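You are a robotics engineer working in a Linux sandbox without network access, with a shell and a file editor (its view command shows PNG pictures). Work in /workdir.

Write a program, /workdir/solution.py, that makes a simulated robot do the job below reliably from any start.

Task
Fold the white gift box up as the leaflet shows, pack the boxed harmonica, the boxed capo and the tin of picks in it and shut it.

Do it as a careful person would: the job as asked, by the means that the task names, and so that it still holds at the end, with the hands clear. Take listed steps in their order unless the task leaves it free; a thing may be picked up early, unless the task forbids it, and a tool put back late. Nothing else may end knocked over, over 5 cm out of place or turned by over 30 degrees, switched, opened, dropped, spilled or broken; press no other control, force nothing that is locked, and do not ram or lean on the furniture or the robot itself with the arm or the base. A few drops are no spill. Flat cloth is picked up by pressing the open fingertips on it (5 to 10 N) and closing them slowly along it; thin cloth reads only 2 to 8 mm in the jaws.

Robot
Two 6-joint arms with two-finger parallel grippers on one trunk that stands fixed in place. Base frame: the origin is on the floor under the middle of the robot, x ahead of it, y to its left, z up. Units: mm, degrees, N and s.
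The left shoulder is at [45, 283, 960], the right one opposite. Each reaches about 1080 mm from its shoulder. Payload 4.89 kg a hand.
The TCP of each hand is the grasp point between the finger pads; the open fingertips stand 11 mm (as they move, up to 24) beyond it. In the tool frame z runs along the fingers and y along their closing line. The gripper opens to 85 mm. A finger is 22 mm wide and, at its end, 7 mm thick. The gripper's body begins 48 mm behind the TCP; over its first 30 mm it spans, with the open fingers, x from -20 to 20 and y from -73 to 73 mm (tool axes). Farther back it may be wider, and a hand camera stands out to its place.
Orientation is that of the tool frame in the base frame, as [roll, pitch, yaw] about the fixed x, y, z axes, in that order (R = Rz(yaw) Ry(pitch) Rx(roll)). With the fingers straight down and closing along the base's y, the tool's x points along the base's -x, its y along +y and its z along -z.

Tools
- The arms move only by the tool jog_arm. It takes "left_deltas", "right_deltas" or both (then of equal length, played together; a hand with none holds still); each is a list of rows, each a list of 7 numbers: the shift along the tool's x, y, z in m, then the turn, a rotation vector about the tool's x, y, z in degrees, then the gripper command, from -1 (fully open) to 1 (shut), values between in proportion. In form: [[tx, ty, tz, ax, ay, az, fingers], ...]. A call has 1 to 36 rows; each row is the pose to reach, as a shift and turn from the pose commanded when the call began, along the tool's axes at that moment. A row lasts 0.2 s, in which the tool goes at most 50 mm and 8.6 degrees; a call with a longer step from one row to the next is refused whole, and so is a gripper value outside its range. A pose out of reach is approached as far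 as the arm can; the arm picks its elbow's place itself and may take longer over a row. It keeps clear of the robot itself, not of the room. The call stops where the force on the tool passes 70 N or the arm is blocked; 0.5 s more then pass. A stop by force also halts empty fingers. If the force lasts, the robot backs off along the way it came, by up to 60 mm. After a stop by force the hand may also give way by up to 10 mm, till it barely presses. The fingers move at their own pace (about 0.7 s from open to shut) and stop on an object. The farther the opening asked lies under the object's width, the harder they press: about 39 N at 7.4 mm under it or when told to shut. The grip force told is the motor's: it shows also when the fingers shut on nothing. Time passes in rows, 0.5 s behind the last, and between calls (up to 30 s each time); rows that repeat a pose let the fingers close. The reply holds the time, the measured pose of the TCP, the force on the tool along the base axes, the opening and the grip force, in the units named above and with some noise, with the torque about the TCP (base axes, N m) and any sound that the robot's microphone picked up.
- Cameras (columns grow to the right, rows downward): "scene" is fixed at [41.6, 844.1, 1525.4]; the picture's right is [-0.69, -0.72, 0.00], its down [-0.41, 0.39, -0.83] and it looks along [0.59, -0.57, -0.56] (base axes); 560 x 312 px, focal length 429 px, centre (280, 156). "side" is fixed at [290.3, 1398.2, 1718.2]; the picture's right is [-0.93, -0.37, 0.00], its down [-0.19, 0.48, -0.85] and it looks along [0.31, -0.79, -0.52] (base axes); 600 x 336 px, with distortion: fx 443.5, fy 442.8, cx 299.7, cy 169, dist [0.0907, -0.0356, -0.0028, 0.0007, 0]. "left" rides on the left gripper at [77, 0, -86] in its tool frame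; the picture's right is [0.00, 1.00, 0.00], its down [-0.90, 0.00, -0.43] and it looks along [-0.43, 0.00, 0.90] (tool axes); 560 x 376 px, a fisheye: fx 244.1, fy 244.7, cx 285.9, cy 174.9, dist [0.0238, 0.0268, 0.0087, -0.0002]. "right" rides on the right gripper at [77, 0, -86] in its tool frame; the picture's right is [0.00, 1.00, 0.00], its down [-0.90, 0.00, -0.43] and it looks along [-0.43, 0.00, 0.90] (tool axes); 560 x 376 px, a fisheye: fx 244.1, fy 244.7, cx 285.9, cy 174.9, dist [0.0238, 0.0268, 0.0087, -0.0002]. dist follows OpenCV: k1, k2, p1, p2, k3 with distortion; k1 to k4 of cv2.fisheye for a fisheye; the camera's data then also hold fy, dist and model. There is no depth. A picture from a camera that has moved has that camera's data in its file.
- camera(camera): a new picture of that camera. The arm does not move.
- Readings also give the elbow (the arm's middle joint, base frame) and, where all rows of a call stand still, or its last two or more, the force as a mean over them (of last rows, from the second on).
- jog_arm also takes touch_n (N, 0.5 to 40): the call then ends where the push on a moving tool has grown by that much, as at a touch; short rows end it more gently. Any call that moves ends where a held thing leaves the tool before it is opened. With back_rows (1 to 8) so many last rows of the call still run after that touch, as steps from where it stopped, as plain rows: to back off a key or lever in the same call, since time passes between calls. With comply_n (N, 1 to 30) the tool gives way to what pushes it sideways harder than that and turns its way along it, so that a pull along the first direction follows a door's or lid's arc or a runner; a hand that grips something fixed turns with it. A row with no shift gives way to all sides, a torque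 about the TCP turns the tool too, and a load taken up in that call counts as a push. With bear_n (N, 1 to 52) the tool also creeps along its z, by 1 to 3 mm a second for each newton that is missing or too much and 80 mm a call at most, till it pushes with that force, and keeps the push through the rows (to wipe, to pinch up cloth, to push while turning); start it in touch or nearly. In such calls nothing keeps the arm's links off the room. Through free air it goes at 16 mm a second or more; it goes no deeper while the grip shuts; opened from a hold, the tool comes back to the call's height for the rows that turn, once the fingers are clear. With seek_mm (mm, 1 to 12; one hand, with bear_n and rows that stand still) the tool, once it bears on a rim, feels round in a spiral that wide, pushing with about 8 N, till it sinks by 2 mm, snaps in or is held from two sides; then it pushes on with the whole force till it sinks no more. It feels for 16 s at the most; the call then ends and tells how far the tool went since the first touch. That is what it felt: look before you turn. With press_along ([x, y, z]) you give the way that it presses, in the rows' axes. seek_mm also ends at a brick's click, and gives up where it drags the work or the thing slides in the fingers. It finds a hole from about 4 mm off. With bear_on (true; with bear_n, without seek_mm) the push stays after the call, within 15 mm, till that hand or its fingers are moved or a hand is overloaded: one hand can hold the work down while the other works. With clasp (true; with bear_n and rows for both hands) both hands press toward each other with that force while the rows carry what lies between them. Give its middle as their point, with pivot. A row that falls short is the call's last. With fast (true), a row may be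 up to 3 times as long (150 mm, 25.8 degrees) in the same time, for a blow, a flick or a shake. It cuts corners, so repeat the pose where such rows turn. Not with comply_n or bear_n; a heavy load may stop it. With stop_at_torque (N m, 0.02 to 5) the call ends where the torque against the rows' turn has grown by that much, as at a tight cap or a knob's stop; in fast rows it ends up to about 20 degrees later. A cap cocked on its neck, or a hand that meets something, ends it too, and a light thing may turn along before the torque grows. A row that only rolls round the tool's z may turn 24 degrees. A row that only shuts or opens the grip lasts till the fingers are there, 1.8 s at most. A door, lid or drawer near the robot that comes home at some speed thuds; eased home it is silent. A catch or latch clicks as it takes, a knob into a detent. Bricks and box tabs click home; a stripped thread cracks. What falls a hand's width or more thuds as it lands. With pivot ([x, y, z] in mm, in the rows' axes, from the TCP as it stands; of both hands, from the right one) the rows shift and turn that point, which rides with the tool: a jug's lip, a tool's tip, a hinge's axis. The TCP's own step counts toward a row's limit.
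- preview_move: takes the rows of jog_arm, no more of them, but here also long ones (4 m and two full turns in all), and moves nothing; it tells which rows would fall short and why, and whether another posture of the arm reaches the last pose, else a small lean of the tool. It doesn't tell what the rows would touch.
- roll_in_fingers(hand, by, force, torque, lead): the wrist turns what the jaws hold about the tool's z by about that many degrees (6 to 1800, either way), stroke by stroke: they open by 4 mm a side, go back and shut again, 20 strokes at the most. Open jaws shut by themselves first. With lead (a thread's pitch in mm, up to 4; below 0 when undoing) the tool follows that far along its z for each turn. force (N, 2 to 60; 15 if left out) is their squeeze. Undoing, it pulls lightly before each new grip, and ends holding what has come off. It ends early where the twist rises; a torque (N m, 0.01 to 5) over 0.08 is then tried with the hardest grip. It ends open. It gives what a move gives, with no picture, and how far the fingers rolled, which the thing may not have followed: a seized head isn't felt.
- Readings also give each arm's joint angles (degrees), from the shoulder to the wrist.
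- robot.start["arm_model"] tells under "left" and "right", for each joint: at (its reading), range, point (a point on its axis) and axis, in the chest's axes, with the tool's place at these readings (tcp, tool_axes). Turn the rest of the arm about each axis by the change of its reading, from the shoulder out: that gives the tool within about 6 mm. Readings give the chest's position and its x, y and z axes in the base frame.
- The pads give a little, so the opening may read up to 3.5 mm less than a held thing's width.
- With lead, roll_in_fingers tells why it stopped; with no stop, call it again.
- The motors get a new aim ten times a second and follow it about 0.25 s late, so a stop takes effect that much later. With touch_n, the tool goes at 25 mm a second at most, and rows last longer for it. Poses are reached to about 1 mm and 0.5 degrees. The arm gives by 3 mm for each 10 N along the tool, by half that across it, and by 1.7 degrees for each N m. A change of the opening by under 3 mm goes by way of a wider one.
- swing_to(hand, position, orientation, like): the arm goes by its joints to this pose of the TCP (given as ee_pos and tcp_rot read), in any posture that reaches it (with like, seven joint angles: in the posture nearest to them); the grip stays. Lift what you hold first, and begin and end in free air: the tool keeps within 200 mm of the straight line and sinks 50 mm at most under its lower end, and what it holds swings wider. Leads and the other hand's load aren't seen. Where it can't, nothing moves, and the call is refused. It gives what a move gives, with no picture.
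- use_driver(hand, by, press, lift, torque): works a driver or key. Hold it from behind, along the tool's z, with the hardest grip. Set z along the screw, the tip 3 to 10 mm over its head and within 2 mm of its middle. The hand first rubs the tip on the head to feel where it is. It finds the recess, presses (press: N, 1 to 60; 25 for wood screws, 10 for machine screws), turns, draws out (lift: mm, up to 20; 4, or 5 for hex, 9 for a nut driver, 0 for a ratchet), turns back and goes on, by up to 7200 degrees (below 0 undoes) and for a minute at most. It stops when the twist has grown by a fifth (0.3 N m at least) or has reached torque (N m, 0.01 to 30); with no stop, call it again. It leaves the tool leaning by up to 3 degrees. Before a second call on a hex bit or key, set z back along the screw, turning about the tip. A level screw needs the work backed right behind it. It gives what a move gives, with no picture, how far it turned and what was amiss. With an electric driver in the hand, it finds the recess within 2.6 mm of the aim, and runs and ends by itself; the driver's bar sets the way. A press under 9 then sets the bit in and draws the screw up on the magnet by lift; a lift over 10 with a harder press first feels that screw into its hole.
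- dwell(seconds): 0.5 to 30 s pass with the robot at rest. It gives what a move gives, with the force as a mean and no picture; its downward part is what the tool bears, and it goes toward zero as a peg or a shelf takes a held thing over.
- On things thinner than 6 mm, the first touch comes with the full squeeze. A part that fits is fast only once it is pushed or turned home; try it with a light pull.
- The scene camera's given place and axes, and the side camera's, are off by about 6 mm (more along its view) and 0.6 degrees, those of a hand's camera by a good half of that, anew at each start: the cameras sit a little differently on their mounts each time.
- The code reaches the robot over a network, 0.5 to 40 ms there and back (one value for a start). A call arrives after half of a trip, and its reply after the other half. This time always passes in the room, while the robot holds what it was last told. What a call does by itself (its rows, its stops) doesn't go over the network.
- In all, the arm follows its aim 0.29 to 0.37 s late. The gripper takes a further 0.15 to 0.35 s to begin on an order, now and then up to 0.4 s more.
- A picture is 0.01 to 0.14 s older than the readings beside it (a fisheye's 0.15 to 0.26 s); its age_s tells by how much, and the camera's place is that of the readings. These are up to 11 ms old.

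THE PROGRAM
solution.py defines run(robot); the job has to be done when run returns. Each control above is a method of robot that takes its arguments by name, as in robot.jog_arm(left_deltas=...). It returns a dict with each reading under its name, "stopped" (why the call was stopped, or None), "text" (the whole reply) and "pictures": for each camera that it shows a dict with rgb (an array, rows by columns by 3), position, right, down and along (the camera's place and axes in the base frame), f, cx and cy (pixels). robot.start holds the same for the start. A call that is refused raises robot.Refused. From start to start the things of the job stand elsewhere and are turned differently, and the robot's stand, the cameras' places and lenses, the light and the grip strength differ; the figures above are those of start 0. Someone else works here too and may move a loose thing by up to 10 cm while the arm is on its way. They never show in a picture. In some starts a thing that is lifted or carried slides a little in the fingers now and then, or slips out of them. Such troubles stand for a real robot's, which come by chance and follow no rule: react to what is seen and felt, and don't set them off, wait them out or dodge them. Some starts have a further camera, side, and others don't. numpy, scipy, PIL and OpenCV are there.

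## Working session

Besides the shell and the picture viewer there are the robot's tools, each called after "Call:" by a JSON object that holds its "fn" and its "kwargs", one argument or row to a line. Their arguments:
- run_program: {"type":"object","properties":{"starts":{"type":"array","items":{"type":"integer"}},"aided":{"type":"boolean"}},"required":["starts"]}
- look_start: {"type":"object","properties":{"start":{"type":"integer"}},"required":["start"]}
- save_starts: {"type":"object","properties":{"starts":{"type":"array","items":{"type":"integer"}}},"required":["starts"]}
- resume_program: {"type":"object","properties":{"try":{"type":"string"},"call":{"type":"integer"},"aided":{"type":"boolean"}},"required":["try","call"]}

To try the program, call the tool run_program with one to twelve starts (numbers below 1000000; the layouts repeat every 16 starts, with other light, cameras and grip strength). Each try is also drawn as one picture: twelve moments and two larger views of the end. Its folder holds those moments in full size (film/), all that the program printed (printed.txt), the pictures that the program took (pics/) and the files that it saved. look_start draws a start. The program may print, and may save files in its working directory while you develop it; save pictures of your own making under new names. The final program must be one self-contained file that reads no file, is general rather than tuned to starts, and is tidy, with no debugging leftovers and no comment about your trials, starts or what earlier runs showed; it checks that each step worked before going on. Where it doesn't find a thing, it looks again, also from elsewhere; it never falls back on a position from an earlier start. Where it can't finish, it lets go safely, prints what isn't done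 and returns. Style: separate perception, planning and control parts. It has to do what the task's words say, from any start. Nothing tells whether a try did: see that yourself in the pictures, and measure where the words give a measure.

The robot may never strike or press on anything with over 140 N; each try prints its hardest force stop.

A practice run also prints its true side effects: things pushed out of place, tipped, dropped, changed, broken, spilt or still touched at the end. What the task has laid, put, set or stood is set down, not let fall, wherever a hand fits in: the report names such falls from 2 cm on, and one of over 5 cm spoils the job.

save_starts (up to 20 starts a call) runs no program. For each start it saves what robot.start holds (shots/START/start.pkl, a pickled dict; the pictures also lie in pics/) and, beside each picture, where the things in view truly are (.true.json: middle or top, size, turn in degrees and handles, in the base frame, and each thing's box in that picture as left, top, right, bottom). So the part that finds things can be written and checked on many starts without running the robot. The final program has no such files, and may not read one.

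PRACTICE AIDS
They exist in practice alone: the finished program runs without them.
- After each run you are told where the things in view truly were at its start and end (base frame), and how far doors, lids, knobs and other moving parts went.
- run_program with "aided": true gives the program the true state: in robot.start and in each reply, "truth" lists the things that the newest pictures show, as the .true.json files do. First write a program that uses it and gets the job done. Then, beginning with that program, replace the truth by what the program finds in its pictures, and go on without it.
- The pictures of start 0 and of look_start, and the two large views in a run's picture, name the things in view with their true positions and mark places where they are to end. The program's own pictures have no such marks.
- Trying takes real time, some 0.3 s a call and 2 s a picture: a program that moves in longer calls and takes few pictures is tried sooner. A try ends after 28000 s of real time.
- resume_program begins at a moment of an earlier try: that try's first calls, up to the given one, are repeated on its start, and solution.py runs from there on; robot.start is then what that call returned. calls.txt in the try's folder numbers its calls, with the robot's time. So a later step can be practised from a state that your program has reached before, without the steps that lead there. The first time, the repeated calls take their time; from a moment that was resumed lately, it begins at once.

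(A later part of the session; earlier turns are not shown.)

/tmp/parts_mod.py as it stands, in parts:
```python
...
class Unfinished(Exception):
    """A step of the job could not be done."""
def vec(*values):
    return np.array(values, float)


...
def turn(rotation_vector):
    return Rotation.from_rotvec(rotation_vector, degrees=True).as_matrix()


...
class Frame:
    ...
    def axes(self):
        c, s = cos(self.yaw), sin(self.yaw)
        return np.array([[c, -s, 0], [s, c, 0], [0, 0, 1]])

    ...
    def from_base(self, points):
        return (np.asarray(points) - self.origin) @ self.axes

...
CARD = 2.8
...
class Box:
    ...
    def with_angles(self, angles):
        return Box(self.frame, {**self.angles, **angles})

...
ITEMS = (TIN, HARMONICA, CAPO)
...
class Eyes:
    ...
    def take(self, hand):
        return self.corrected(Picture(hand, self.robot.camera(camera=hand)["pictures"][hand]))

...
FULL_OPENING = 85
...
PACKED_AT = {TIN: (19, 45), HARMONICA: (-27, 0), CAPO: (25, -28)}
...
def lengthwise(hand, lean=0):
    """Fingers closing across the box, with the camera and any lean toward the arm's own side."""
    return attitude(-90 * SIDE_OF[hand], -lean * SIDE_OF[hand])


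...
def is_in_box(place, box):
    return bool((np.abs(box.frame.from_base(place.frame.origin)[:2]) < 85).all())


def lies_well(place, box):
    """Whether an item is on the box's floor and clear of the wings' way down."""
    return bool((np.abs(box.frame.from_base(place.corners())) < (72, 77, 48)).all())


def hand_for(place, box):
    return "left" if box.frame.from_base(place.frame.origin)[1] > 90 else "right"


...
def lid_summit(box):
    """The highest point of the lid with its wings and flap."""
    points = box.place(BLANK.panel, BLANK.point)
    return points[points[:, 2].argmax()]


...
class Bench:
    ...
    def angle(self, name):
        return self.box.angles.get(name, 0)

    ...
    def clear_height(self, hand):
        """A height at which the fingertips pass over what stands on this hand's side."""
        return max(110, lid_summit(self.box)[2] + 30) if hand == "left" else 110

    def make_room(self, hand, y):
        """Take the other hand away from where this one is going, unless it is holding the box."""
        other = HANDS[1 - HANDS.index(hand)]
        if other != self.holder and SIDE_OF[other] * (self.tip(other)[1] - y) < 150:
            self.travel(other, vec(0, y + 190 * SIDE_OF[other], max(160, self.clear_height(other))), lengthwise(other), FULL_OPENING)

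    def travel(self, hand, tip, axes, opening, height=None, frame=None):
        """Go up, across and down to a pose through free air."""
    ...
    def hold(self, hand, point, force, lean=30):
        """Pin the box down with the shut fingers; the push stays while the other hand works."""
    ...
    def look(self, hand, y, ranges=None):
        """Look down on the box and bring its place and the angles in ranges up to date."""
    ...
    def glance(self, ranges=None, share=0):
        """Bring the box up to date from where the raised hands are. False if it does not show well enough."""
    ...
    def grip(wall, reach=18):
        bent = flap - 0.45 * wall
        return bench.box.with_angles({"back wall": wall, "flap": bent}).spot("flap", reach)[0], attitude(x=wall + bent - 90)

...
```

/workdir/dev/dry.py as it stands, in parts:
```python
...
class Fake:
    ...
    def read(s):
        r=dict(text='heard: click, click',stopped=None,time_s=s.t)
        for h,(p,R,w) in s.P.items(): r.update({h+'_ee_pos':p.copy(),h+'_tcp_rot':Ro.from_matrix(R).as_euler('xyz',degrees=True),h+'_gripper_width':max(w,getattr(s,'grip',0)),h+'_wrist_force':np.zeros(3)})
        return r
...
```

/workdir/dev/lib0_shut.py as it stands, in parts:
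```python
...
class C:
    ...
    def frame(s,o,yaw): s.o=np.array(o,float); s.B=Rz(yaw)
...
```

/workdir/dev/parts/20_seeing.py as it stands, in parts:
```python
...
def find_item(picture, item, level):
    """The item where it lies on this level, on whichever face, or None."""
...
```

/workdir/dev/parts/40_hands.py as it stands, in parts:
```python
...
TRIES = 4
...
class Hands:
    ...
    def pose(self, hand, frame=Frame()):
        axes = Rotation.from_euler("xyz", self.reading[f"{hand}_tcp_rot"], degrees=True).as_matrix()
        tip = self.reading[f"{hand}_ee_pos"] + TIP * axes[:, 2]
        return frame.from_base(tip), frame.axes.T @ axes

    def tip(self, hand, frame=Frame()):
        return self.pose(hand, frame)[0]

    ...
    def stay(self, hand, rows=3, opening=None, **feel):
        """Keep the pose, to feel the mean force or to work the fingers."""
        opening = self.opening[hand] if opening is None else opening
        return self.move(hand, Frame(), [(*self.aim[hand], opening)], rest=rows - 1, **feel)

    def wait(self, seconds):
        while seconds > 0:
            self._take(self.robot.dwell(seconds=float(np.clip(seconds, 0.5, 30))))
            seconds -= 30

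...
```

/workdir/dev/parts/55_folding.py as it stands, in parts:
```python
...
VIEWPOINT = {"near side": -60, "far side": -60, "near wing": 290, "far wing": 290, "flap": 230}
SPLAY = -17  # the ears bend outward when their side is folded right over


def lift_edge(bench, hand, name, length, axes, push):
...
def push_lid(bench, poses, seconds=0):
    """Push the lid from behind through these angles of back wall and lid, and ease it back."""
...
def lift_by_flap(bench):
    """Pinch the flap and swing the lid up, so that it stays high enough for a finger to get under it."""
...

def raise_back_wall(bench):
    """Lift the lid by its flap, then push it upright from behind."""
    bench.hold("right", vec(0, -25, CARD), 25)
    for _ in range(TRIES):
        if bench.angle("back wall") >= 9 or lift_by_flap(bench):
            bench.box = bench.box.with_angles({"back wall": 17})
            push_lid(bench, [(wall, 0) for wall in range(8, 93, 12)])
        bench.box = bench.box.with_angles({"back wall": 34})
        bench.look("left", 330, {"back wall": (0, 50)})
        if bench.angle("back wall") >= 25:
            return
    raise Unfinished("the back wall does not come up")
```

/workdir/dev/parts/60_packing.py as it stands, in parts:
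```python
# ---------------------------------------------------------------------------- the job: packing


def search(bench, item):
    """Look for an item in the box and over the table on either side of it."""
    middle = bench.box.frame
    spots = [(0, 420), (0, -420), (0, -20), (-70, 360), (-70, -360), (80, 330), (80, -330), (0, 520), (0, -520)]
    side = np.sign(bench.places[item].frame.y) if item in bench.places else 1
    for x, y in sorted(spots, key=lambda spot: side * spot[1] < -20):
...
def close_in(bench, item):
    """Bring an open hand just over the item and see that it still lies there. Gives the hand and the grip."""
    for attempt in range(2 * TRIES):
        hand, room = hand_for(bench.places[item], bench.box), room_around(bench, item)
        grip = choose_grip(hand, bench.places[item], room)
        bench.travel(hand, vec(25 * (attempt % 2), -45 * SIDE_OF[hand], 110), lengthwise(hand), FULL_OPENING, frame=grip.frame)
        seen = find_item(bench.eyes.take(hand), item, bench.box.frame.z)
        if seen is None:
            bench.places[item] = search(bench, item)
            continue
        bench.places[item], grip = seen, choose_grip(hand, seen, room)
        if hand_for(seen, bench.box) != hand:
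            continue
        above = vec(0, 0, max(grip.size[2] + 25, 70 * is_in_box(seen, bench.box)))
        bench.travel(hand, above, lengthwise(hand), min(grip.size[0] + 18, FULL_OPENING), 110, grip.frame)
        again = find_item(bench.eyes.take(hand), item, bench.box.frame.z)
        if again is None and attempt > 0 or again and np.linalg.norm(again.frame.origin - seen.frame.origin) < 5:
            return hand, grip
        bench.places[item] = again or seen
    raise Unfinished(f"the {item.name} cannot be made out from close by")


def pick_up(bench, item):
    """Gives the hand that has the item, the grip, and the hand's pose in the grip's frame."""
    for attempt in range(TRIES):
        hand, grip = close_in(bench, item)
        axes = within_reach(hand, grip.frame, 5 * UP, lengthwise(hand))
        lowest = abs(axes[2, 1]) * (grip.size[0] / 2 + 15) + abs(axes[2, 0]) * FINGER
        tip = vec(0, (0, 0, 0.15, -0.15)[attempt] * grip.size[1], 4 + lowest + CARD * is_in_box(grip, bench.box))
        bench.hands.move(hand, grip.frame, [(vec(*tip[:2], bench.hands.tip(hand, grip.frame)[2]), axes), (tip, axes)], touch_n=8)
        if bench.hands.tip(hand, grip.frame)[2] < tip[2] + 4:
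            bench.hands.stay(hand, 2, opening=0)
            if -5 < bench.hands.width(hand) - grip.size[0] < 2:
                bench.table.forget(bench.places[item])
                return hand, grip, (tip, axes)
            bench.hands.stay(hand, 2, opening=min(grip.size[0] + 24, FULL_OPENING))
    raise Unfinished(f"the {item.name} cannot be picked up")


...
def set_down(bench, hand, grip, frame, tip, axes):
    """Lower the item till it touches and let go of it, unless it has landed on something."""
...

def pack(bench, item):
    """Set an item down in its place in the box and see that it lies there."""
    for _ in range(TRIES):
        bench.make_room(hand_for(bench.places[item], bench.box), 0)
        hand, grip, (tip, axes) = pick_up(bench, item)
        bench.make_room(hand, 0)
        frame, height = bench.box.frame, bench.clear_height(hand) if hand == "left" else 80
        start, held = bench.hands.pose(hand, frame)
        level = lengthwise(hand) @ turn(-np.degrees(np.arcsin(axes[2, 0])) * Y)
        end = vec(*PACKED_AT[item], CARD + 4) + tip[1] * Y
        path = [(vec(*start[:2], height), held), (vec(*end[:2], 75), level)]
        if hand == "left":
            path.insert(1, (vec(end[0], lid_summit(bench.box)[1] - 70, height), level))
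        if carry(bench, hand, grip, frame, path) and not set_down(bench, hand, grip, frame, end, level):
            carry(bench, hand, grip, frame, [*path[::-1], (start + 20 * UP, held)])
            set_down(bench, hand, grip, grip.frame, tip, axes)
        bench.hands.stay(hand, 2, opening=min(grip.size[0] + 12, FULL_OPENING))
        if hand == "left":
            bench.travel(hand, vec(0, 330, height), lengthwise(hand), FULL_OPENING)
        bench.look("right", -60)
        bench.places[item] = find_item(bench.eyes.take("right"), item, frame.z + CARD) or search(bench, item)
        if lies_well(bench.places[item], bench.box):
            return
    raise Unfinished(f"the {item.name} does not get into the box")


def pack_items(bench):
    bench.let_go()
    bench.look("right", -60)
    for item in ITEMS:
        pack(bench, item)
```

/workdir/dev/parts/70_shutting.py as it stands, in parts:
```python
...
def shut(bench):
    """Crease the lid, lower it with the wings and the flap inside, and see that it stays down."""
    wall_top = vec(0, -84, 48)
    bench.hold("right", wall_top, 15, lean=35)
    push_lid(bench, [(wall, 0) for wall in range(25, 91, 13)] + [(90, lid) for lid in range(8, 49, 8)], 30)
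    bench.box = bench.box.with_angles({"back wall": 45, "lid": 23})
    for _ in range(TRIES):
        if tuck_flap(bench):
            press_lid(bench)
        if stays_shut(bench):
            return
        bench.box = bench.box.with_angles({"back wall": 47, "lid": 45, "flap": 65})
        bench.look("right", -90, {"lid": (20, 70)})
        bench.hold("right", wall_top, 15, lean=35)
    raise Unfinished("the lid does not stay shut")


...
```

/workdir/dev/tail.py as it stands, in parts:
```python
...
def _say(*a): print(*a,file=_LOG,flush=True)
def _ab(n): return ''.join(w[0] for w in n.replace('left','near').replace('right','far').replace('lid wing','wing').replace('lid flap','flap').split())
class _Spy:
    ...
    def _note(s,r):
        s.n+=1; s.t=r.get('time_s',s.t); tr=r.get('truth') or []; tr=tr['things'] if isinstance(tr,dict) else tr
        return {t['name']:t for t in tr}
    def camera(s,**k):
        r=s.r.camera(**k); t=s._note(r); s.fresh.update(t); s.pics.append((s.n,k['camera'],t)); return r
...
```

```bash
cd /workdir && W=150 dev/l 054_start38 | awk '/== 7/,/== 9/' | sed -n '1,44p' | cut -c1-150; grep -n "LOOK" runs/054_start33/log.txt | sed -n 2,4p | cut -c1-140
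```

```text
== 7 the back wall
 #177 481.7 r [ 0.7 171.1 29.6] F[-0.6 -0.2 0.5] w0
 #178 484.8 r [ -0.1 -26.2 29.6] F[ 0.7 -0.3 -1. ] w0
 #179 486.9 r [ 1.1 -25. 7.8] F[-0.4 1.3 0.2] w0 TOUCH
 #180 491.0 r [ 1.2 -25. 7.2] F[-6.3 0. 23.1] w0
 #181 494.7 l [ 1.7 326.5 76.2] F[-0.2 -0.3 -0.7] w36
 #182 496.0 l [ -1.3 307.5 20.3] F[0.2 0.1 0.1] w36
 #183 497.9 l [ -1.1 308. 20.2] F[0.6 1.2 0. ] w3
 #184 501.5 l [ -0.6 190.6 206.3] F[-1.6 -1.6 -3.9] w3
 #185 503.6 l [ 1.8 291.8 94.4] F[ 0.6 -1.2 -0.9] w3
 #186 505.3 l [ 1.2 292. 94.7] F[ 0.4 -0.4 -0.3] w36
 #187 506.4 l [ -0. 296.1 143.4] F[ 0.3 1.2 -0.3] w36
 #188 510.4 l [ -0.8 357.5 36.7] F[-0. -0.3 0.4] w0
 #189 513.9 l [ -0.7 90.6 183.4] F[ 0.6 -0. -0.1] w0
 #190 516.8 l [ 1. 355.8 39. ] F[-0.3 -1. 0.2] w0
 #191 523.3 l [ 0. 328. 194.7] F[ 0.1 0.5 -0.1] w85
LOOK #192 (675.5 -53.7 0.2) err(0.5 0.3 0.2) 250/0.67 bw=21/25 f=72/64 fbe=86/86 ffe=90/90 fs=89/89 fw=94/90 iw=100/100 nbe=84/84 nfe=90/90 ns=89/89 n
 #193 529.9 l [ -0.8 355.2 39.6] F[0.8 0.2 0.1] w0
 #194 533.4 l [ 1.7 88.7 180.7] F[ 0.3 -0. 0.2] w0
 #195 536.3 l [ -1.6 357.3 40. ] F[ 0.3 -0.3 -1. ] w0
 #196 542.8 l [ 0.3 330.7 195.4] F[ 0.3 -0.1 -0.2] w85
LOOK #197 (675.1 -53.4 -0.1) err(0.1 0.6 -0.1) 221/0.71 bw=32/32 f=72/64 fbe=86/86 ffe=90/90 fs=89/89 fw=96/90 iw=100/100 nbe=85/84 nfe=90/90 ns=89/89
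== 8 packing
 #198 544.4 r [ 2. -24.1 42. ] F[ 0.5 -0.3 -0.4] w0
 #199 546.7 r [ 0.3 -60.8 160.9] F[-0. -0.6 0.1] w86
LOOK #201 (674.5 -54.1 -0.4) err(-0.5 -0.1 -0.4) 461/0.67 bw=32/? f=72/64 fbe=85/? ffe=90/90 fs=89/89 fw=95/95 iw=100/100 nbe=84/? nfe=90/90 ns=89/89 
 #202 549.1 r [ 0.4 -192.3 160. ] F[-0. -0.5 -0.3] w86
 #203 554.7 l [128.5 557.6 109.5] F[-0.1 0.4 1.1] w85
ITEM #204 tin of picks (768.8 479.5 30) (44, 44, 17) fit 0.5 true [([770, 479, 748], -150, 0)]
 #205 556.6 l [ 90.4 534.5 43.5] F[-0.2 0.6 0.5] w62
ITEM #206 tin of picks (768.5 479.8 -60) (44, 44, 17) fit 1.4 true [([770, 479, 748], -150, 0)]
 #207 559.1 l [ 90.5 534.5 4. ] F[0.4 0.9 0.8] w62
 #208 561.5 l [ 90.6 534.4 4.2] F[-0.3 -0.1 0.1] w44
 #209 568.2 l [17.1 46. 75.6] F[ 0.1 -0.2 -0.3] w44
 #210 571.9 l [19.1 43.9 7.4] F[1.4 0.5 0.7] w44 TOUCH
 #211 573.4 l [19.1 43.9 7.4] F[ 0.1 -0.1 0.1] w56
 #212 574.4 l [19.1 43.9 7.4] F[-0. -0.2 -0. ] w56
 #213 578.1 l [ -0.5 329.8 190.3] F[-0.2 0.8 -0.2] w85
 #214 580.2 r [ -0.8 -58.6 158.7] F[ 0.2 0.5 -0.1] w86
LOOK #216 (674.9 -54.3 -0.4) err(-0.1 -0.3 -0.4) 462/0.69 bw=32/? f=72/64 fbe=85/86 ffe=90/90 fs=89/89 fw=94/95 iw=100/100 nbe=83/84 nfe=90/90 ns=89/8
ITEM #217 tin of picks (694.5 -10.5 -88) (44, 44, 17) fit 1.0 true [([694, -11, 751], 90, 0)]
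 #218 582.6 r [ -0.6 -190.6 161.2] F[ 0.1 -0.9 -0. ] w86
 #219 585.3 l [194.6 407.4 109.7] F[ 0.8 -0.2 0.6] w85
ITEM #220 harmonica (866.1 397.3 3) (31, 105, 21) fit 0.4 true [([866, 397, 750], -177, 0)]
44:LOOK #54 (814.2 -82.3 -0.4) err(-0.8 -0.3 -0.4) 212/0.89 
50:LOOK #61 (817.4 -83.2 -0.4) err(-0.6 -0.2 -0.4) 250/0.87 nbe=-17/-13 nfe=-16/-13 ns=90/87
66:LOOK #79 (815.3 -83.8 -1.5) err(-0.7 -0.8 -0.5) 252/0.75 fbe=-17/-12 ffe=-16/-12 fs=86/87 nbe=-17/-13 nfe=-15/-13 ns=90/87
```

```bash
cd /workdir && W=170 dev/l 054_start38 | awk '/== 8/,/== 9/' | sed -n '23,52p' | cut -c1-170; sed -n 45,50p runs/054_start33/log.txt | cut -c1-120;  sed -n 51,66p runs/054_start33/log.txt | cut -c1-100; sed -n 67,75p runs/054_start33/log.txt | cut -c1-140
```

```text
 #221 587.3 l [185.7 452.5 45.9] F[ 0.7 -0.5 0.7] w49
ITEM #222 harmonica (866.5 396.9 3) (31, 105, 21) fit 0.4 true [([866, 397, 750], -177, 0)]
 #223 589.9 l [188.4 452.4 3.4] F[ 0.6 -0.7 -0.2] w49
 #224 592.3 l [188.2 452.6 3.9] F[-0. -0.2 0.1] w31
 #225 595.4 l [107.7 356.8 185.3] F[ 0.1 2.3 -1.4] w0 heard: thud the held thing left the tool
 #226 597.1 l [108.8 357.5 187.6] F[ 0.1 -0. 0.2] w44
 #227 599.0 l [ 0.7 329.4 187.3] F[-0.8 -0. -0.3] w85
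 #228 601.1 r [ 0.4 -60.5 160.2] F[ 0. 0.6 -0. ] w86
LOOK #230 (674.7 -54.2 -0.4) err(-0.3 -0.2 -0.4) 440/0.69 bw=32/? f=71/64 fbe=85/? ffe=90/90 fs=89/89 fw=94/95 iw=100/100 nbe=83/? nfe=90/90 ns=89/89 nw=99/95 wt=79/79
ITEM #231 harmonica None true [([859, 394, 750], -178, 0)]
 #232 604.9 l [ -4. 474.4 200.7] F[ 0.1 0.1 -0.1] w85
ITEM #233 harmonica (860.8 393.7 2) (31, 105, 21) fit 0.9 true [([859, 394, 750], -178, 0)]
 #234 607.1 r [ 0.2 -191. 159.3] F[-0.1 -0.7 -0.4] w86
 #235 610.8 l [184. 403.6 108.1] F[0.1 0.3 0.3] w85
ITEM #236 harmonica (859.8 394.5 2) (31, 105, 21) fit 0.4 true [([859, 394, 750], -178, 0)]
 #237 612.7 l [183.2 451.5 48.4] F[-0.3 -0.7 0.4] w49
ITEM #238 harmonica (859.9 394.1 2) (31, 105, 21) fit 0.4 true [([859, 394, 750], -178, 0)]
 #239 615.4 l [182. 450.3 3.3] F[ 0.3 -0.6 0.6] w49
 #240 617.1 l [182.3 450.4 3.5] F[0.1 0.1 0.2] w31
 #241 623.4 l [-25.7 -1.7 73.6] F[ 0.1 -0.8 -1.6] w31
 #242 626.9 l [-25.7 -2.1 11. ] F[ 0.1 -0.9 0.2] w31 TOUCH
 #243 628.0 l [-25.7 -1.3 11.1] F[0.9 0.4 0.9] w31 TOUCH
 #244 629.2 l [-25.7 -1.3 11.1] F[-0.7 -0.3 1.7] w31 TOUCH
 #245 630.7 l [-25.7 -1.3 11.1] F[-0. -0.2 0.1] w43
 #246 631.8 l [-25.7 -1.3 11.1] F[ 0. -0.2 0.1] w43
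 #247 635.7 l [ -2.6 329.7 189.5] F[ 0. 0.7 -0.1] w85
 #248 637.8 r [ 1.1 -59. 159.9] F[-0.3 0.5 0.1] w86
LOOK #250 (674.8 -54.0 -0.4) err(-0.2 -0.0 -0.4) 449/0.68 bw=32/32 f=71/64 fbe=86/86 ffe=90/90 fs=89/89 fw=93/95 iw=100/100 nbe=83/84 nfe=90/90 ns=89/89 nw=98/95 wt=79/79
ITEM #251 harmonica (648.6 -56.0 -1) (31, 105, 21) fit 0.6 true [([649, -56, 753], 180, 0)]
 #252 640.7 r [ 109.2 -227.2 109.8] F[ 0. -0.6 -0. ] w86
== 2 the sides
  #55 92.7 r [-147.3   -0.8  -17.4] F[ 0.2  0.2 -0.1] w0
  #56 97.8 r [-55.9   1.2  26.6] F[-8.9 -0.7 10.8] w0
  #59 161.3 r [-110.8    0.2   35.2] F[ 1.  -0.3 -0.4] w0
  #60 165.0 r [  0.2 -59.1 160.6] F[0.2 0.1 0.1] w85
LOOK #61 (817.4 -83.2 -0.4) err(-0.6 -0.2 -0.4) 250/0.87 nbe=-17/-13 nfe=-16/-13 ns=90/87
  #62 169.3 r [149.1   1.4  11.7] F[-0.5 -0.3 -1. ] w0
  #63 170.9 r [149.9   1.8   2.6] F[-0.1 -0.2  0.4] w0 stopped in row 4 (right hand): TOUCH
  #64 172.4 r [144.2  -1.4   5.1] F[18.7  2.9  0.4] w0
  #65 173.9 r [143.9  -1.5   7.2] F[16.4  2.3  0.2] w0
  #66 175.4 r [143.4  -1.6  10. ] F[15.2  0.6 -0.4] w0
  #67 176.9 r [142.7  -1.7  14.4] F[16.   0.6  0.2] w0
  #68 178.3 r [140.5  -1.7  20.2] F[14.9  0.8  0.2] w0
  #69 179.8 r [138.6  -1.4  25.5] F[13.9  0.5  1.7] w0
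  #70 181.3 r [134.8  -1.7  31.5] F[13.6  0.5  3.4] w0
  #71 182.8 r [130.4  -1.8  37.2] F[13.2  0.4  5.5] w0
  #72 184.3 r [125.6  -1.7  42.2] F[11.4  1.9  7. ] w0
  #73 185.4 r [151.6  -1.7  13. ] F[-0.3  0.8 -0.4] w0
  #74 190.5 r [58.5 -0.1 28.4] F[ 7.6 -0.5  9.5] w0
  #77 254.0 r [115.7   1.2  37.7] F[ 0.4  0.1 -0.6] w0
  #78 257.7 r [  0.1 -59.3 160. ] F[-0.3 -0.2 -0.1] w85
LOOK #79 (815.3 -83.8 -1.5) err(-0.7 -0.8 -0.5) 252/0.75 fbe=-17/-12 ffe=-16/-12 fs=86/87 nbe=-17/-1
  #80 262.0 r [141.1   0.8  30.6] F[-0.6  0.2 -0.4] w0
  #81 266.1 r [57.6  0.3 27. ] F[ 6.6  1.3 10.1] w0
  #84 329.7 r [115.9   0.2  38.8] F[-0.3  0.6  0.8] w0
  #85 333.3 r [  1.5 -60.6 158.8] F[-0.6 -0.2 -0.1] w85
LOOK #86 (815.5 -83.3 -1.7) err(-1.5 -0.3 0.3) 268/0.78 fbe=-17/-19 ffe=-19/-19 fs=88/89 nbe=-17/-13 nfe=-14/-13 ns=90/87
== 3 the front ears
  #87 337.6 r [ 131.4 -108.    59.1] F[ 0.1  0.  -0.1] w0
  #88 340.3 r [ 132.2 -107.4   10.1] F[ 0.1  0.1 -0.2] w0
  #89 344.2 r [ 55.2 -55.5   7.4] F[-0.3 -0.6 -0.2] w0
```

```bash
cd /workdir && for d in runs/048* runs/052* runs/054*; do awk -v d=$d '/^== /{s=$2} (s==8||s==1) && /left the tool|thud/{print d, s, prev2; print d, s, $0} /^  #/{prev2=$0}' $d/log.txt | cut -c6-190; done; grep -h "^ITEM" runs/054*/log.txt | wc -l
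```

```text
048_start11 8   #239 648.4 l [135.2 467.5   2.7] F[0.2 0.3 0.1] w31
048_start11 8   #240 650.4 l [135.6 466.6 157.9] F[-0.1  0.4 -0.3] w0 stopped in row 8 (left hand): the held thing left the tool
048_start14 8   #235 590.8 l [237.9 398.    5.9] F[0.1 0.1 0.1] w31
048_start14 8   #236 592.8 l [236.7 397.4 171.3] F[ 0.2 -0.1 -0.4] w0 stopped in row 8 (left hand): the held thing left the tool
048_start3 8   #239 590.7 l [110.8 370.9   5.3] F[0.3 0.1 0.2] w31
048_start3 8   #240 592.6 l [107.8 370.3 154.8] F[ 0.2 -0.   0.7] w0 stopped in row 7 (left hand): the held thing left the tool
052_start18 8   #248 596.1 r [  75.6 -326.1    2.3] F[0.2 0.2 0.1] w36
052_start18 8   #249 599.5 r [ 27.3 -60.4  75.8] F[-0.   0.8 -0.6] w0 stopped in row 15 (right hand): the held thing left the tool
054_start38 8   #224 592.3 l [188.2 452.6   3.9] F[-0.  -0.2  0.1] w31
054_start38 8   #225 595.4 l [107.7 356.8 185.3] F[ 0.1  2.3 -1.4] w0 heard: thud stopped in row 14 (left hand): the held thing left the tool
145
```

```bash
cd /workdir && cat > dev/x1.py <<'E'
_carry=carry; _DROPS={44:[(19,200)],31:[(-27,170)],36:[(10,-50)]}
def carry(bench,hand,grip,frame,path):
    d=_DROPS.get(int(grip.size[0]))
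    if not d: return _carry(bench,hand,grip,frame,path)
    x,y=d.pop(0); z=path[0][0][2]
    _carry(bench,hand,grip,frame,[path[0],(vec(x,y,z),path[1][1])])
    H=bench.hands; H.stay(hand,2,opening=grip.size[0]+14); H.wait(1); S=H.robot; T={}
    for c in ('scene',hand): T.update(S._note(S.camera(camera=c)))
    _say('DROP',[(n,bench.box.frame.from_base(t['centre']).round(),t['yaw'],t['tilt']) for n,t in T.items() if any(i.name in n for i in ITEMS)],[(_ab(n[15:]),t['now']) for n,t in T.items() if n[15:] in('back wall','lid','lid flap')])
    return False
_TO=8
E
X=x1.py dev/b 054_start34 8 8
```

```text
resume /workdir/runs/054_start34 step 8 call 205
```

Call:
{"fn": "resume_program", "kwargs": {
  "try": "runs/054_start34",
  "call": 205,
  "aided": true
}}

```text
start 34: the program ran to its end; ended at 571 s after 27 calls; force stops 0; side effects: fan picks was dropped, not set down; tin of picks was let fall 17 cm into its place; picture: runs/058_start34/film.png
truly, at the start (base frame, mm): white gift box middle [757.0, -132.0, 741.0], turned 5.0 degrees; boxed harmonica middle [740.0, 423.0, 750.0], turned -166.0 degrees; white gift box inside top [756.0, -130.0, 743.0], turned 5.0 degrees; boxed capo middle [777.0, -374.0, 749.0], turned 135.0 degrees; tin of picks middle [921.0, 388.0, 748.0], turned 145.0 degrees; white gift box lid flap middle [727.0, 192.0, 741.0], turned to -0.0 degrees (shut 90.0, open 0.0); white gift box left front ear middle [659.0, -254.0, 741.0], turned to -0.0 degrees (shut 90.0, open 0.0); white gift box lid middle [736.0, 89.0, 741.0], turned to 0.0 degrees (shut 90.0, open 0.0); white gift box wall top middle [770.0, -274.0, 741.0], turned to -0.0 degrees (shut 90.0, open 0.0); white gift box inner wall middle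 [773.0, -304.0, 741.0], turned to -0.0 degrees (shut 90.0, open 0.0); white gift box left lid wing middle [639.0, 83.0, 741.0], turned to 0.0 degrees (shut 90.0, open 0.0); white gift box front wall middle [767.0, -245.0, 741.0], turned to -0.0 degrees (shut 90.0, open 0.0); white gift box left side middle [649.0, -142.0, 741.0], turned to 0.0 degrees (shut 90.0, open 0.0); white gift box right lid wing middle [833.0, 101.0, 741.0], turned to 0.0 degrees (shut 90.0, open 0.0); white gift box right front ear middle [875.0, -234.0, 741.0], turned to -0.0 degrees (shut 90.0, open 0.0); white gift box back wall middle [746.0, -19.0, 741.0], turned to -0.0 degrees (shut 90.0, open 0.0)
truly, at the end (base frame, mm): white gift box middle [724.0, -69.0, 780.0], turned 0.0 degrees; boxed harmonica middle [740.0, 423.0, 750.0], turned -166.0 degrees; white gift box inside top [724.0, -67.0, 781.0], turned 0.0 degrees; boxed capo middle [869.0, -433.0, 749.0], turned 135.0 degrees; tin of picks middle [743.0, 119.0, 752.0], turned 179.0 degrees; white gift box wall top middle [724.0, -120.0, 865.0], turned to 78.9 degrees (shut 90.0, open 0.0); white gift box front wall middle [724.0, -135.0, 843.0], turned to 89.6 degrees (shut 90.0, open 0.0); white gift box inner wall middle [724.0, -128.0, 841.0], turned to 100.2 degrees (shut 90.0, open 0.0); white gift box right front ear middle [777.0, -132.0, 842.0], turned to 89.6 degrees (shut 90.0, open 0.0); white gift box left front ear middle [671.0, -132.0, 842.0], turned to 89.6 degrees (shut 90.0, open 0.0); white gift box lid flap middle [725.0, 233.0, 762.0], turned to 66.0 degrees (shut 90.0, open 0.0); white gift box left lid wing middle [649.0, 147.0, 762.0], turned to 93.1 degrees (shut 90.0, open 0.0); white gift box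 right lid wing middle [800.0, 146.0, 762.0], turned to 94.2 degrees (shut 90.0, open 0.0); white gift box lid middle [724.0, 143.0, 742.0], turned to -0.0 degrees (shut 90.0, open 0.0); white gift box right side middle [806.0, -58.0, 804.0], turned to 88.7 degrees (shut 90.0, open 0.0); white gift box left side middle [642.0, -57.0, 804.0], turned to 88.7 degrees (shut 90.0, open 0.0)
truly, parts that move: white gift box lid flap turns from 90 (shut) to 0 (open) degrees: -0 at the start, -0 to 136.9 on the way, 66 at the end; white gift box left front ear turns from 90 (shut) to 0 (open) degrees: -0 at the start, -39.1 to 157.4 on the way, 89.6 at the end; white gift box lid turns from 90 (shut) to 0 (open) degrees: 0 at the start, -0.5 to 9.6 on the way, -0 at the end; white gift box wall top turns from 90 (shut) to 0 (open) degrees: -0 at the start, -0 to 80.9 on the way, 78.9 at the end; white gift box inner wall turns from 90 (shut) to 0 (open) degrees: -0 at the start, -0 to 124 on the way, 100.2 at the end; white gift box left lid wing turns from 90 (shut) to 0 (open) degrees: 0 at the start, 0 to 163.6 on the way, 93.1 at the end; white gift box front wall turns from 90 (shut) to 0 (open) degrees: -0 at the start, -0.1 to 90.5 on the way, 89.6 at the end; white gift box left side turns from 90 (shut) to 0 (open) degrees: 0 at the start, 0 to 149.3 on the way, 88.7 at the end
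FAILED after | Unfinished('the box cannot be made out')
```

```bash
cd /workdir; W=190 dev/l 058 12 | head -50
```

```text
 #217 552.5 l [ 18.3 200.8 176.7] F[-0.2 -0.2 -1.6] w44
 #218 553.9 l [ 18.9 200.6 176.9] F[-0. 0.1 -0.1] w58
DROP [('boxed harmonica', array([ 16., 501., 10.]), -166, 0), ('boxed capo', array([ 145., -355., 9.]), 135, 0), ('tin of picks', array([ 19., 197., 12.]), 179, 0)] [('l', -0), ('f', 66)]
 #224 557.5 l [ 18.8 200.7 176.9] F[-0.1 0. 0. ] w57
 #225 559.5 l [ -0.4 331.2 175.9] F[-0.3 0.8 0. ] w85
 #226 561.5 r [ 0.5 -60.4 160.2] F[-0.1 0.5 0.1] w85
LOOK #228 (723.9 -77.6 -0) err(-0.1 -8.6 -0) 169/0.25 180/0.25 177/0.24 bw=28/? f=74/66 fbe=88/87 ffe=90/90 fs=89/89 fw=95/94 iw=100/100 nbe=84/84 nfe=90/90 ns=89/89 nw=95/93 wt=79/79
 #229 566.2 r [-39.8 -59.8 185.4] F[-0.4 -0.4 0.1] w85
LOOK #231 (723.9 -77.6 -0) err(-0.1 -8.6 -0) 154/0.22 175/0.24 175/0.24 bw=28/? f=74/66 fbe=88/? ffe=90/90 fs=89/89 fw=95/94 iw=100/100 nbe=84/? nfe=90/90 ns=89/89 nw=95/93 wt=79/79
 #232 570.9 r [ 0.5 -110.7 210.6] F[ 0.3 -0.2 0.2] w85
LOOK #234 (723.9 -77.6 -0) err(-0.1 -8.6 -0) 161/0.26 186/0.28 186/0.27 bw=28/? f=74/66 fbe=88/? ffe=90/90 fs=89/89 fw=95/94 iw=100/100 nbe=84/? nfe=90/90 ns=89/89 nw=95/93 wt=79/79
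Traceback (most recent call last):
 File "solution.py", line 1767, in run
 _say('== %d %s'%(i,name)); step(B); done.append('%d:%.0fs'%(i,S.t))
 ~~~~^^^
 File "solution.py", line 1574, in pack_items
 pack(bench, item)
 ~~~~^^^^^^^^^^^^^
 File "solution.py", line 1563, in pack
 bench.look("right", -60)
 ~~~~~~~~~~^^^^^^^^^^^^^^
 File "solution.py", line 1075, in look
 raise Unfinished("the box cannot be made out")
<run_path>.Unfinished: the box cannot be made out
```

```bash
cd /workdir && python3 - <<'E'
import glob,re,numpy as np
for d in sorted(glob.glob('runs/048*')+glob.glob('runs/052*')+glob.glob('runs/054*')):
    prev=None; step=None; it={}; out=[]
    for l in open(d+'/log.txt'):
        if l.startswith('== '): step=int(l.split()[1])
        m=re.match(r'(LOOK|RISE) #(\d+) \(([-\d.]+) ([-\d.]+) ([-\d.]+)\)',l)
        if m:
            p=np.array([float(m[3]),float(m[4])])
            if prev is not None and step>1 and np.linalg.norm(p-prev)>12: out.append('box step %d #%s %s'%(step,m[2],(p-prev).round()))
            prev=p
        m=re.match(r'ITEM #(\d+) (\w+).* true \[\(\[([-\d.]+), ([-\d.]+), ([-\d.]+)',l)
        if m:
            p=np.array([float(m[3]),float(m[4])])
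            if m[2] in it and float(m[5])<=750.5 and step==8 and it[m[2]][1]==8 and np.linalg.norm(p-it[m[2]][0])>12: out.append('%s #%s %s'%(m[2],m[1],(p-it[m[2]][0]).round()))
            it[m[2]]=(p,step)
    if out: print(d[5:],out)
E
```

```text
048_start10 ['box step 4 #178 [ 6. 75.]']
048_start14 ['harmonica #222 [-15. -44.]', 'harmonica #227 [ -7. -17.]']
048_start4 ['capo #229 [ 18. -68.]', 'capo #231 [  7. -25.]']
052_start18 ['capo #254 [-25. 154.]']
052_start25 ['tin #212 [-36. -48.]']
052_start31 ['capo #236 [  7. -86.]']
054_start20 ['capo #234 [-17. -59.]']
054_start29 ['tin #207 [39. 44.]']
```

```bash
cd /workdir && python3 - <<'E'
p='dev/parts/60_packing.py'; s=open(p).read()
old=s[s.index('def pack(bench, item):'):s.index('def pack_items')]
new='''def bring_to_box(bench, item, look_again):
    """Pick an item up and set it down in its place in the box. False if it slipped out on the way."""
    bench.make_room(hand_for(bench.places[item], bench.box), 0)
    hand, grip, (tip, axes) = pick_up(bench, item)
    bench.make_room(hand, 0)
    height = bench.clear_height(hand) if hand == "left" else 80
    is_held = carry(bench, hand, grip, grip.frame, [(vec(*tip[:2], height), axes)])
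    if is_held:
        if look_again:  # an item that fell on the lid has been tipping the box
            bench.glance()
        frame, level = bench.box.frame, lengthwise(hand) @ turn(-np.degrees(np.arcsin(axes[2, 0])) * Y)
        end = vec(*PACKED_AT[item], CARD + 4) + tip[1] * Y
        path = [bench.hands.pose(hand, frame), (vec(*end[:2], 75), level)]
        if hand == "left":
            path.insert(1, (vec(end[0], lid_summit(bench.box)[1] - 70, height), level))
        is_held = carry(bench, hand, grip, frame, path[1:])
        if is_held and not set_down(bench, hand, grip, frame, end, level):
            carry(bench, hand, grip, frame, path[::-1])
            set_down(bench, hand, grip, grip.frame, tip, axes)
    bench.hands.stay(hand, 2, opening=min(grip.size[0] + 12, FULL_OPENING))
    if hand == "left":
        bench.travel(hand, vec(0, 330, height), lengthwise(hand), FULL_OPENING)
    return is_held


def pack(bench, item):
    """Bring an item into the box and see that it lies there."""
    for attempt in range(TRIES):
        if not bring_to_box(bench, item, look_again=attempt > 0):
            bench.places[item] = search(bench, item)
            if not is_in_box(bench.places[item], bench.box):
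                continue
        bench.look("right", -60)
        bench.places[item] = find_item(bench.eyes.take("right"), item, bench.box.frame.z + CARD) or search(bench, item)
        if lies_well(bench.places[item], bench.box):
            return
    raise Unfinished(f"the {item.name} does not get into the box")


'''
open(p,'w').write(s.replace(old,new))
E
cat > dev/x1.py <<'E'
_carry=carry; _DROPS={44:[(19,200)],31:[(-27,190)],36:[(25,-68)]}
def carry(bench,hand,grip,frame,path):
    d=_DROPS.get(int(grip.size[0]))
    if not d or frame is not bench.box.frame: return _carry(bench,hand,grip,frame,path)
    x,y=d.pop(0); z=path[0][0][2]
    _carry(bench,hand,grip,frame,[(vec(x,y,z),path[0][1])])
    H=bench.hands; H.stay(hand,2,opening=grip.size[0]+14); H.wait(1); S=H.robot; T={}
    for c in ('scene',hand): T.update(S._note(S.camera(camera=c)))
    _say('DROP',[(n[-9:],bench.box.frame.from_base(t['centre']).round(),t['yaw'],t['tilt']) for n,t in T.items() if any(i.name in n and i.size[0]==grip.size[0] for i in ITEMS) or n=='white gift box'],[(_ab(n[15:]),t['now']) for n,t in T.items() if n[15:] in('back wall','lid','lid flap')])
    return False
_TO=8
E
X=x1.py dev/b 054_start34 8 8
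```

```text
resume /workdir/runs/054_start34 step 8 call 205
```

Call:
{"fn": "resume_program", "kwargs": {
  "try": "runs/054_start34",
  "call": 205,
  "aided": true
}}

```text
start 34: the program ran to its end; ended at 674 s after 95 calls; force stops 0; side effects: boxed capo was let fall 4 cm into its place; picture: runs/059_start34/film.png
truly, at the start (base frame, mm): white gift box middle [757.0, -132.0, 741.0], turned 5.0 degrees; boxed harmonica middle [740.0, 423.0, 750.0], turned -166.0 degrees; white gift box inside top [756.0, -130.0, 743.0], turned 5.0 degrees; boxed capo middle [777.0, -374.0, 749.0], turned 135.0 degrees; tin of picks middle [921.0, 388.0, 748.0], turned 145.0 degrees; white gift box lid flap middle [727.0, 192.0, 741.0], turned to -0.0 degrees (shut 90.0, open 0.0); white gift box left front ear middle [659.0, -254.0, 741.0], turned to -0.0 degrees (shut 90.0, open 0.0); white gift box lid middle [736.0, 89.0, 741.0], turned to 0.0 degrees (shut 90.0, open 0.0); white gift box wall top middle [770.0, -274.0, 741.0], turned to -0.0 degrees (shut 90.0, open 0.0); white gift box inner wall middle [773.0, -304.0, 741.0], turned to -0.0 degrees (shut 90.0, open 0.0); white gift box left lid wing middle [639.0, 83.0, 741.0], turned to 0.0 degrees (shut 90.0, open 0.0); white gift box front wall middle [767.0, -245.0, 741.0], turned to -0.0 degrees (shut 90.0, open 0.0); white gift box left side middle [649.0, -142.0, 741.0], turned to 0.0 degrees (shut 90.0, open 0.0); white gift box right lid wing middle [833.0, 101.0, 741.0], turned to 0.0 degrees (shut 90.0, open 0.0); white gift box right front ear middle [875.0, -234.0, 741.0], turned to -0.0 degrees (shut 90.0, open 0.0); white gift box back wall middle [746.0, -19.0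, 741.0], turned to -0.0 degrees (shut 90.0, open 0.0)
truly, at the end (base frame, mm): white gift box middle [724.0, -80.0, 741.0], turned 0.0 degrees; boxed harmonica middle [697.0, -80.0, 753.0], turned 180.0 degrees; white gift box inside top [724.0, -78.0, 743.0], turned 0.0 degrees; boxed capo middle [747.0, -82.0, 761.0], turned -179.0 degrees; tin of picks middle [745.0, -28.0, 751.0], turned 90.0 degrees; white gift box wall top middle [724.0, -164.0, 795.0], turned to 78.9 degrees (shut 90.0, open 0.0); white gift box lid flap middle [724.0, 223.0, 808.0], turned to 65.9 degrees (shut 90.0, open 0.0); white gift box inner wall middle [724.0, -160.0, 770.0], turned to 100.2 degrees (shut 90.0, open 0.0); white gift box front wall middle [724.0, -167.0, 768.0], turned to 89.6 degrees (shut 90.0, open 0.0); white gift box right side middle [806.0, -80.0, 768.0], turned to 88.7 degrees (shut 90.0, open 0.0); white gift box left side middle [642.0, -80.0, 768.0], turned to 88.7 degrees (shut 90.0, open 0.0); white gift box right lid wing middle [800.0, 137.0, 791.0], turned to 94.2 degrees (shut 90.0, open 0.0); white gift box left lid wing middle [648.0, 137.0, 791.0], turned to 93.1 degrees (shut 90.0, open 0.0); white gift box lid middle [724.0, 138.0, 770.0], turned to -2.0 degrees (shut 90.0, open 0.0); white gift box right back ear middle [777.0, 5.0, 769.0], turned to 86.5 degrees (shut 90.0, open 0.0); white gift box left back ear middle [671.0, 7.0, 769.0], turned to 83.3 degrees (shut 90.0, open 0.0)
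truly, parts that move: white gift box lid flap turns from 90 (shut) to 0 (open) degrees: -0 at the start, -0 to 66 on the way, 65.9 at the end; white gift box left front ear turns from 90 (shut) to 0 (open) degrees: -0 at the start, -0 to 89.6 on the way, 89.6 at the end; white gift box lid turns from 90 (shut) to 0 (open) degrees: 0 at the start, -2 to 0 on the way, -2 at the end; white gift box wall top turns from 90 (shut) to 0 (open) degrees: -0 at the start, -0 to 78.9 on the way, 78.9 at the end; white gift box inner wall turns from 90 (shut) to 0 (open) degrees: -0 at the start, -0 to 100.2 on the way, 100.2 at the end; white gift box left lid wing turns from 90 (shut) to 0 (open) degrees: 0 at the start, 0 to 93.2 on the way, 93.1 at the end; white gift box front wall turns from 90 (shut) to 0 (open) degrees: -0 at the start, -0 to 89.6 on the way, 89.6 at the end; white gift box left side turns from 90 (shut) to 0 (open) degrees: 0 at the start, 0 to 88.7 on the way, 88.7 at the end
OK 8:674s
```

```bash
cd /workdir && W=170 dev/l 059 12 | grep -v "^ #.*w8[456]$" | cut -c1-150 | head -60
```

```text
 #217 549.8 l [197.6 465.3 177.1] F[-0.3 -0.7 0.4] w44
 #218 552.9 l [ 19.4 199.9 177.9] F[ 0.3 -0.1 0.3] w44
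 #219 554.3 l [ 19.4 200. 177.8] F[-0. -0.1 -0.1] w58
DROP [(' gift box', array([ 0., 9., 40.]), 0, 26), (' of picks', array([ 20., 194., 12.]), -176, 0)] [('l', -0.2), ('f', 66), ('bw', 26.6)]
 #225 557.9 l [ 19.4 200. 177.9] F[-0.1 -0.1 0. ] w56
ITEM #228 tin of picks (745.4 111.9 -90) (44, 44, 17) fit 1.3 true [([744, 116, 752], -176, 0)]
ITEM #230 tin of picks (744.1 116.1 -86) (44, 44, 17) fit 0.4 true [([744, 116, 752], -176, 0)]
 #231 568.4 l [ 19. 195. 40.9] F[-0.3 0.3 -0.6] w62
ITEM #232 tin of picks (744.7 116.4 5) (44, 44, 17) fit 0.5 true [([744, 116, 752], -176, 0)]
 #233 570.7 l [ 20.5 193.3 4.4] F[ 0.1 -0.1 0.4] w62
 #234 573.0 l [ 20.5 193.3 4.7] F[-0.1 -0. 0.3] w44
 #235 575.0 l [ 20.9 192.7 176. ] F[-0.2 -0.3 0.4] w44
LOOK #237 (724.6 -78.1 -0.4) err(0.6 0.9 -0.4) 396/0.61 bw=27/28 f=72/66 fbe=88/87 ffe=90/90 fs=89/89 fw=95/94 iw=100/100 nbe=85/84 nfe=90/90 ns=89/89
 #238 580.1 l [20. 44.3 74.9] F[-0. 0.2 -0.1] w44
 #239 583.9 l [20.6 45. 4.8] F[-0.5 0.8 0.3] w44 TOUCH
 #240 585.3 l [20.6 45. 4.8] F[-0.2 0.1 0.1] w56
 #241 586.4 l [20.5 45. 4.8] F[-0. -0.1 -0.2] w56
LOOK #245 (724.4 -78.8 0) err(0.4 0.2 0) 452/0.71 bw=28/? f=71/66 fbe=87/87 ffe=90/? fs=89/89 fw=97/94 iw=100/100 nbe=84/83 nfe=90/? ns=89/89 nw=95/93
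ITEM #246 tin of picks (745.5 -32.7 -88) (44, 44, 17) fit 1.0 true [([745, -33, 751], 90, 0)]
ITEM #249 harmonica (739.9 422.4 14) (31, 105, 21) fit 0.5 true [([740, 423, 750], -166, 0)]
 #250 598.7 l [ 14.7 501.2 46.8] F[0. 0.6 0.3] w49
ITEM #251 harmonica (740.4 421.8 14) (31, 105, 21) fit 0.6 true [([740, 423, 750], -166, 0)]
 #252 601.4 l [ 15.7 501. 4.5] F[ 0. 0. -0.4] w49
 #253 602.8 l [ 15.7 501.1 4.5] F[-0.1 0. -0. ] w31
 #254 604.8 l [ 15.4 500.3 174.9] F[-0.2 1.1 -0.2] w31
 #255 607.9 l [-26.9 190.3 176.2] F[0. 0.2 0.1] w31
 #256 609.5 l [-26.8 190.5 176.2] F[ 0.1 0.2 -0.1] w45
DROP [(' gift box', array([-0., 2., 22.]), 0, 14), ('harmonica', array([-23., 208., 14.]), -172, 0)] [('l', -0.1), ('bw', 13.7), ('f', 65.9)]
 #262 612.8 l [-26.8 190.5 176.2] F[-0.2 -0. -0. ] w43
ITEM #265 harmonica (700.6 125.1 8) (31, 105, 21) fit 1.2 true [([701, 129, 754], -172, 0)]
ITEM #267 harmonica (700.5 128.4 8) (31, 105, 21) fit 0.4 true [([701, 129, 754], -172, 0)]
 #268 623.7 l [-23.7 205.5 46.6] F[ 0.2 0.6 -0.2] w49
ITEM #269 harmonica (700.9 127.1 8) (31, 105, 21) fit 0.4 true [([701, 129, 754], -172, 0)]
 #270 626.4 l [-24.1 207.3 3.9] F[ 0.5 -0.4 -0.1] w49
 #271 627.8 l [-23.8 208.1 4.1] F[-0. -0.3 0.2] w31
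 #272 629.8 l [-24.4 208.3 174.9] F[ 0.4 0.4 -0.5] w31
LOOK #274 (723.9 -80.5 0) err(-0.1 -0.5 0) 266/0.48 bw=28/14 f=71/66 fbe=87/86 ffe=90/90 fs=89/89 fw=97/94 iw=100/100 nbe=84/83 nfe=90/90 ns=89/89 nw=
 #275 632.9 l [-29.9 0.5 74.8] F[ 0.2 0.4 -1.3] w31
 #276 636.3 l [-26.5 -0. 4.8] F[-0.3 0. -0.6] w31
 #277 637.8 l [-27.2 0.3 4.6] F[-0.2 -0.2 -0.2] w43
 #278 638.8 l [-27.2 0.3 4.6] F[ 0.1 0.3 -0.2] w43
LOOK #282 (724.0 -79.7 -0.2) err(-0.0 0.3 -0.2) 380/0.59 bw=28/? f=71/66 fbe=87/86 ffe=90/? fs=89/89 fw=97/94 iw=100/100 nbe=84/83 nfe=90/? ns=89/89 n
ITEM #283 harmonica (697.3 -80.1 -1) (31, 105, 21) fit 0.5 true [([697, -80, 753], 180, 0)]
ITEM #285 capo (868.6 -432.9 -45) (36, 75, 18) fit 0.4 true [([869, -433, 749], 135, 0)]
 #286 649.7 r [ 145. -351.9 43.6] F[-0.6 0.3 0.6] w54
ITEM #287 capo (868.1 -433.9 -45) (36, 75, 18) fit 0.4 true [([869, -433, 749], 135, 0)]
 #288 652.2 r [ 145.8 -351.7 4.8] F[ 0.4 -0.5 -0.6] w54
 #289 654.2 r [ 145.8 -351.6 4.9] F[0. 0. 0.1] w36
 #290 655.7 r [ 145.6 -354. 79.1] F[ 0.2 -0.2 -1. ] w36
 #291 658.7 r [ 23.4 -68.3 75.5] F[0.1 0. 0.6] w36
 #292 660.2 r [ 23.5 -68.4 75.5] F[ 0.1 -0.2 -0. ] w50
DROP [(' gift box', array([ 0., -0., 1.]), 0, 0), ('oxed capo', array([23., -2., 21.]), -179, 166)] [('f', 65.9), ('l', -2)]
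 #298 663.6 r [ 23.5 -68.4 75.5] F[ 0.1 -0.1 0.1] w48
ITEM #300 capo None true [([747, -82, 761], -179, 166)]
ITEM #302 capo (750.6 -83.8 -5) (36, 75, 18) fit 1.2 true [([747, -82, 761], -179, 166)]
LOOK #305 (723.9 -80.1 -0.1) err(-0.1 -0.1 -0.1) 391/0.60 bw=28/14 f=71/66 fbe=87/86 ffe=90/? fs=89/89 fw=97/94 iw=100/100 nbe=83/83 nfe=90/90 ns=89/8
ITEM #306 capo (747.4 -77.9 -1) (36, 75, 18) fit 1.6 true [([747, -82, 761], -179, 166)]
```

```bash
cd /workdir && python3 - <<'E'
p='dev/parts/60_packing.py'; s=open(p).read()
s=s.replace('''        if look_again:  # an item that fell on the lid has been tipping the box
            bench.glance()
''','''        if look_again:  # an item that fell on the lid has tipped the box or bent the back wall down
            bench.glance(LID_RAISED)
''')
old=s[s.index('def pack(bench, item):'):s.index('def pack_items')]
new='''def pack(bench, item):
    """Bring an item into the box and see that it lies there. One that has fallen in is set down anew if it can be."""
    for attempt in range(TRIES):
        try:
            is_set_down = bring_to_box(bench, item, look_again=attempt > 0)
        except NoGrip:
            if lies_well(bench.places[item], bench.box):
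                return
            raise
        if is_set_down:
            bench.look("right", -60)
            bench.places[item] = find_item(bench.eyes.take("right"), item, bench.box.frame.z + CARD) or search(bench, item)
            if lies_well(bench.places[item], bench.box):
                return
        else:
            bench.places[item] = search(bench, item)
    raise Unfinished(f"the {item.name} does not get into the box")


'''
s=s.replace(old,new).replace('raise Unfinished(f"the {item.name} cannot be picked up")','raise NoGrip(f"the {item.name} cannot be picked up")').replace('raise Unfinished(f"the {item.name} cannot be made out from close by")','raise NoGrip(f"the {item.name} cannot be made out from close by")')
s=s.replace('''the job: packing


def search''','''the job: packing


class NoGrip(Unfinished):
    """The fingers do not get hold of an item."""


def search''')
open(p,'w').write(s)
p='dev/parts/55_folding.py'; s=open(p).read()
old=s[s.index('def raise_back_wall(bench):'):]
new='''def swing_lid_up(bench):
    """Lift the lid by its flap, then push it upright from behind, so that the back wall stays part way up."""
    for _ in range(TRIES):
        if bench.angle("back wall") >= 9 or lift_by_flap(bench):
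            bench.box = bench.box.with_angles({"back wall": 17})
            push_lid(bench, [(wall, 0) for wall in range(8, 93, 12)])
        bench.box = bench.box.with_angles({"back wall": 34})
        bench.look("left", 330, LID_RAISED)
        if bench.angle("back wall") >= 25:
            return
    raise Unfinished("the back wall does not come up")


def raise_back_wall(bench):
    bench.hold("right", vec(0, -25, CARD), 25)
    swing_lid_up(bench)


'''
s=s.replace(old,new).replace('''SPLAY = -17  # the ears bend outward when their side is folded right over
''','''SPLAY = -17  # the ears bend outward when their side is folded right over
LID_RAISED = {"back wall": (0, 50)}
''')
open(p,'w').write(s)
p='dev/parts/70_shutting.py'; s=open(p).read()
old='''    bench.hold("right", wall_top, 15, lean=35)
    push_lid(bench, [(wall, 0) for wall in range(25, 91, 13)]'''
new='''    bench.look("left", 330, LID_RAISED)
    bench.hold("right", wall_top, 15, lean=35)
    if bench.angle("back wall") < 24:
        swing_lid_up(bench)
    push_lid(bench, [(wall, 0) for wall in range(25, 91, 13)]'''
assert old in s; open(p,'w').write(s.replace(old,new))
E
sed -i 's/^_TO=8$//; s/_DROPS={[^}]*}/_DROPS={44:[(19,95)],31:[(-27,230)],36:[(25,-68)]}/' dev/x1.py; X=x1.py dev/b 054_start34 8 9
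```

```text
resume /workdir/runs/054_start34 step 8 call 205
```

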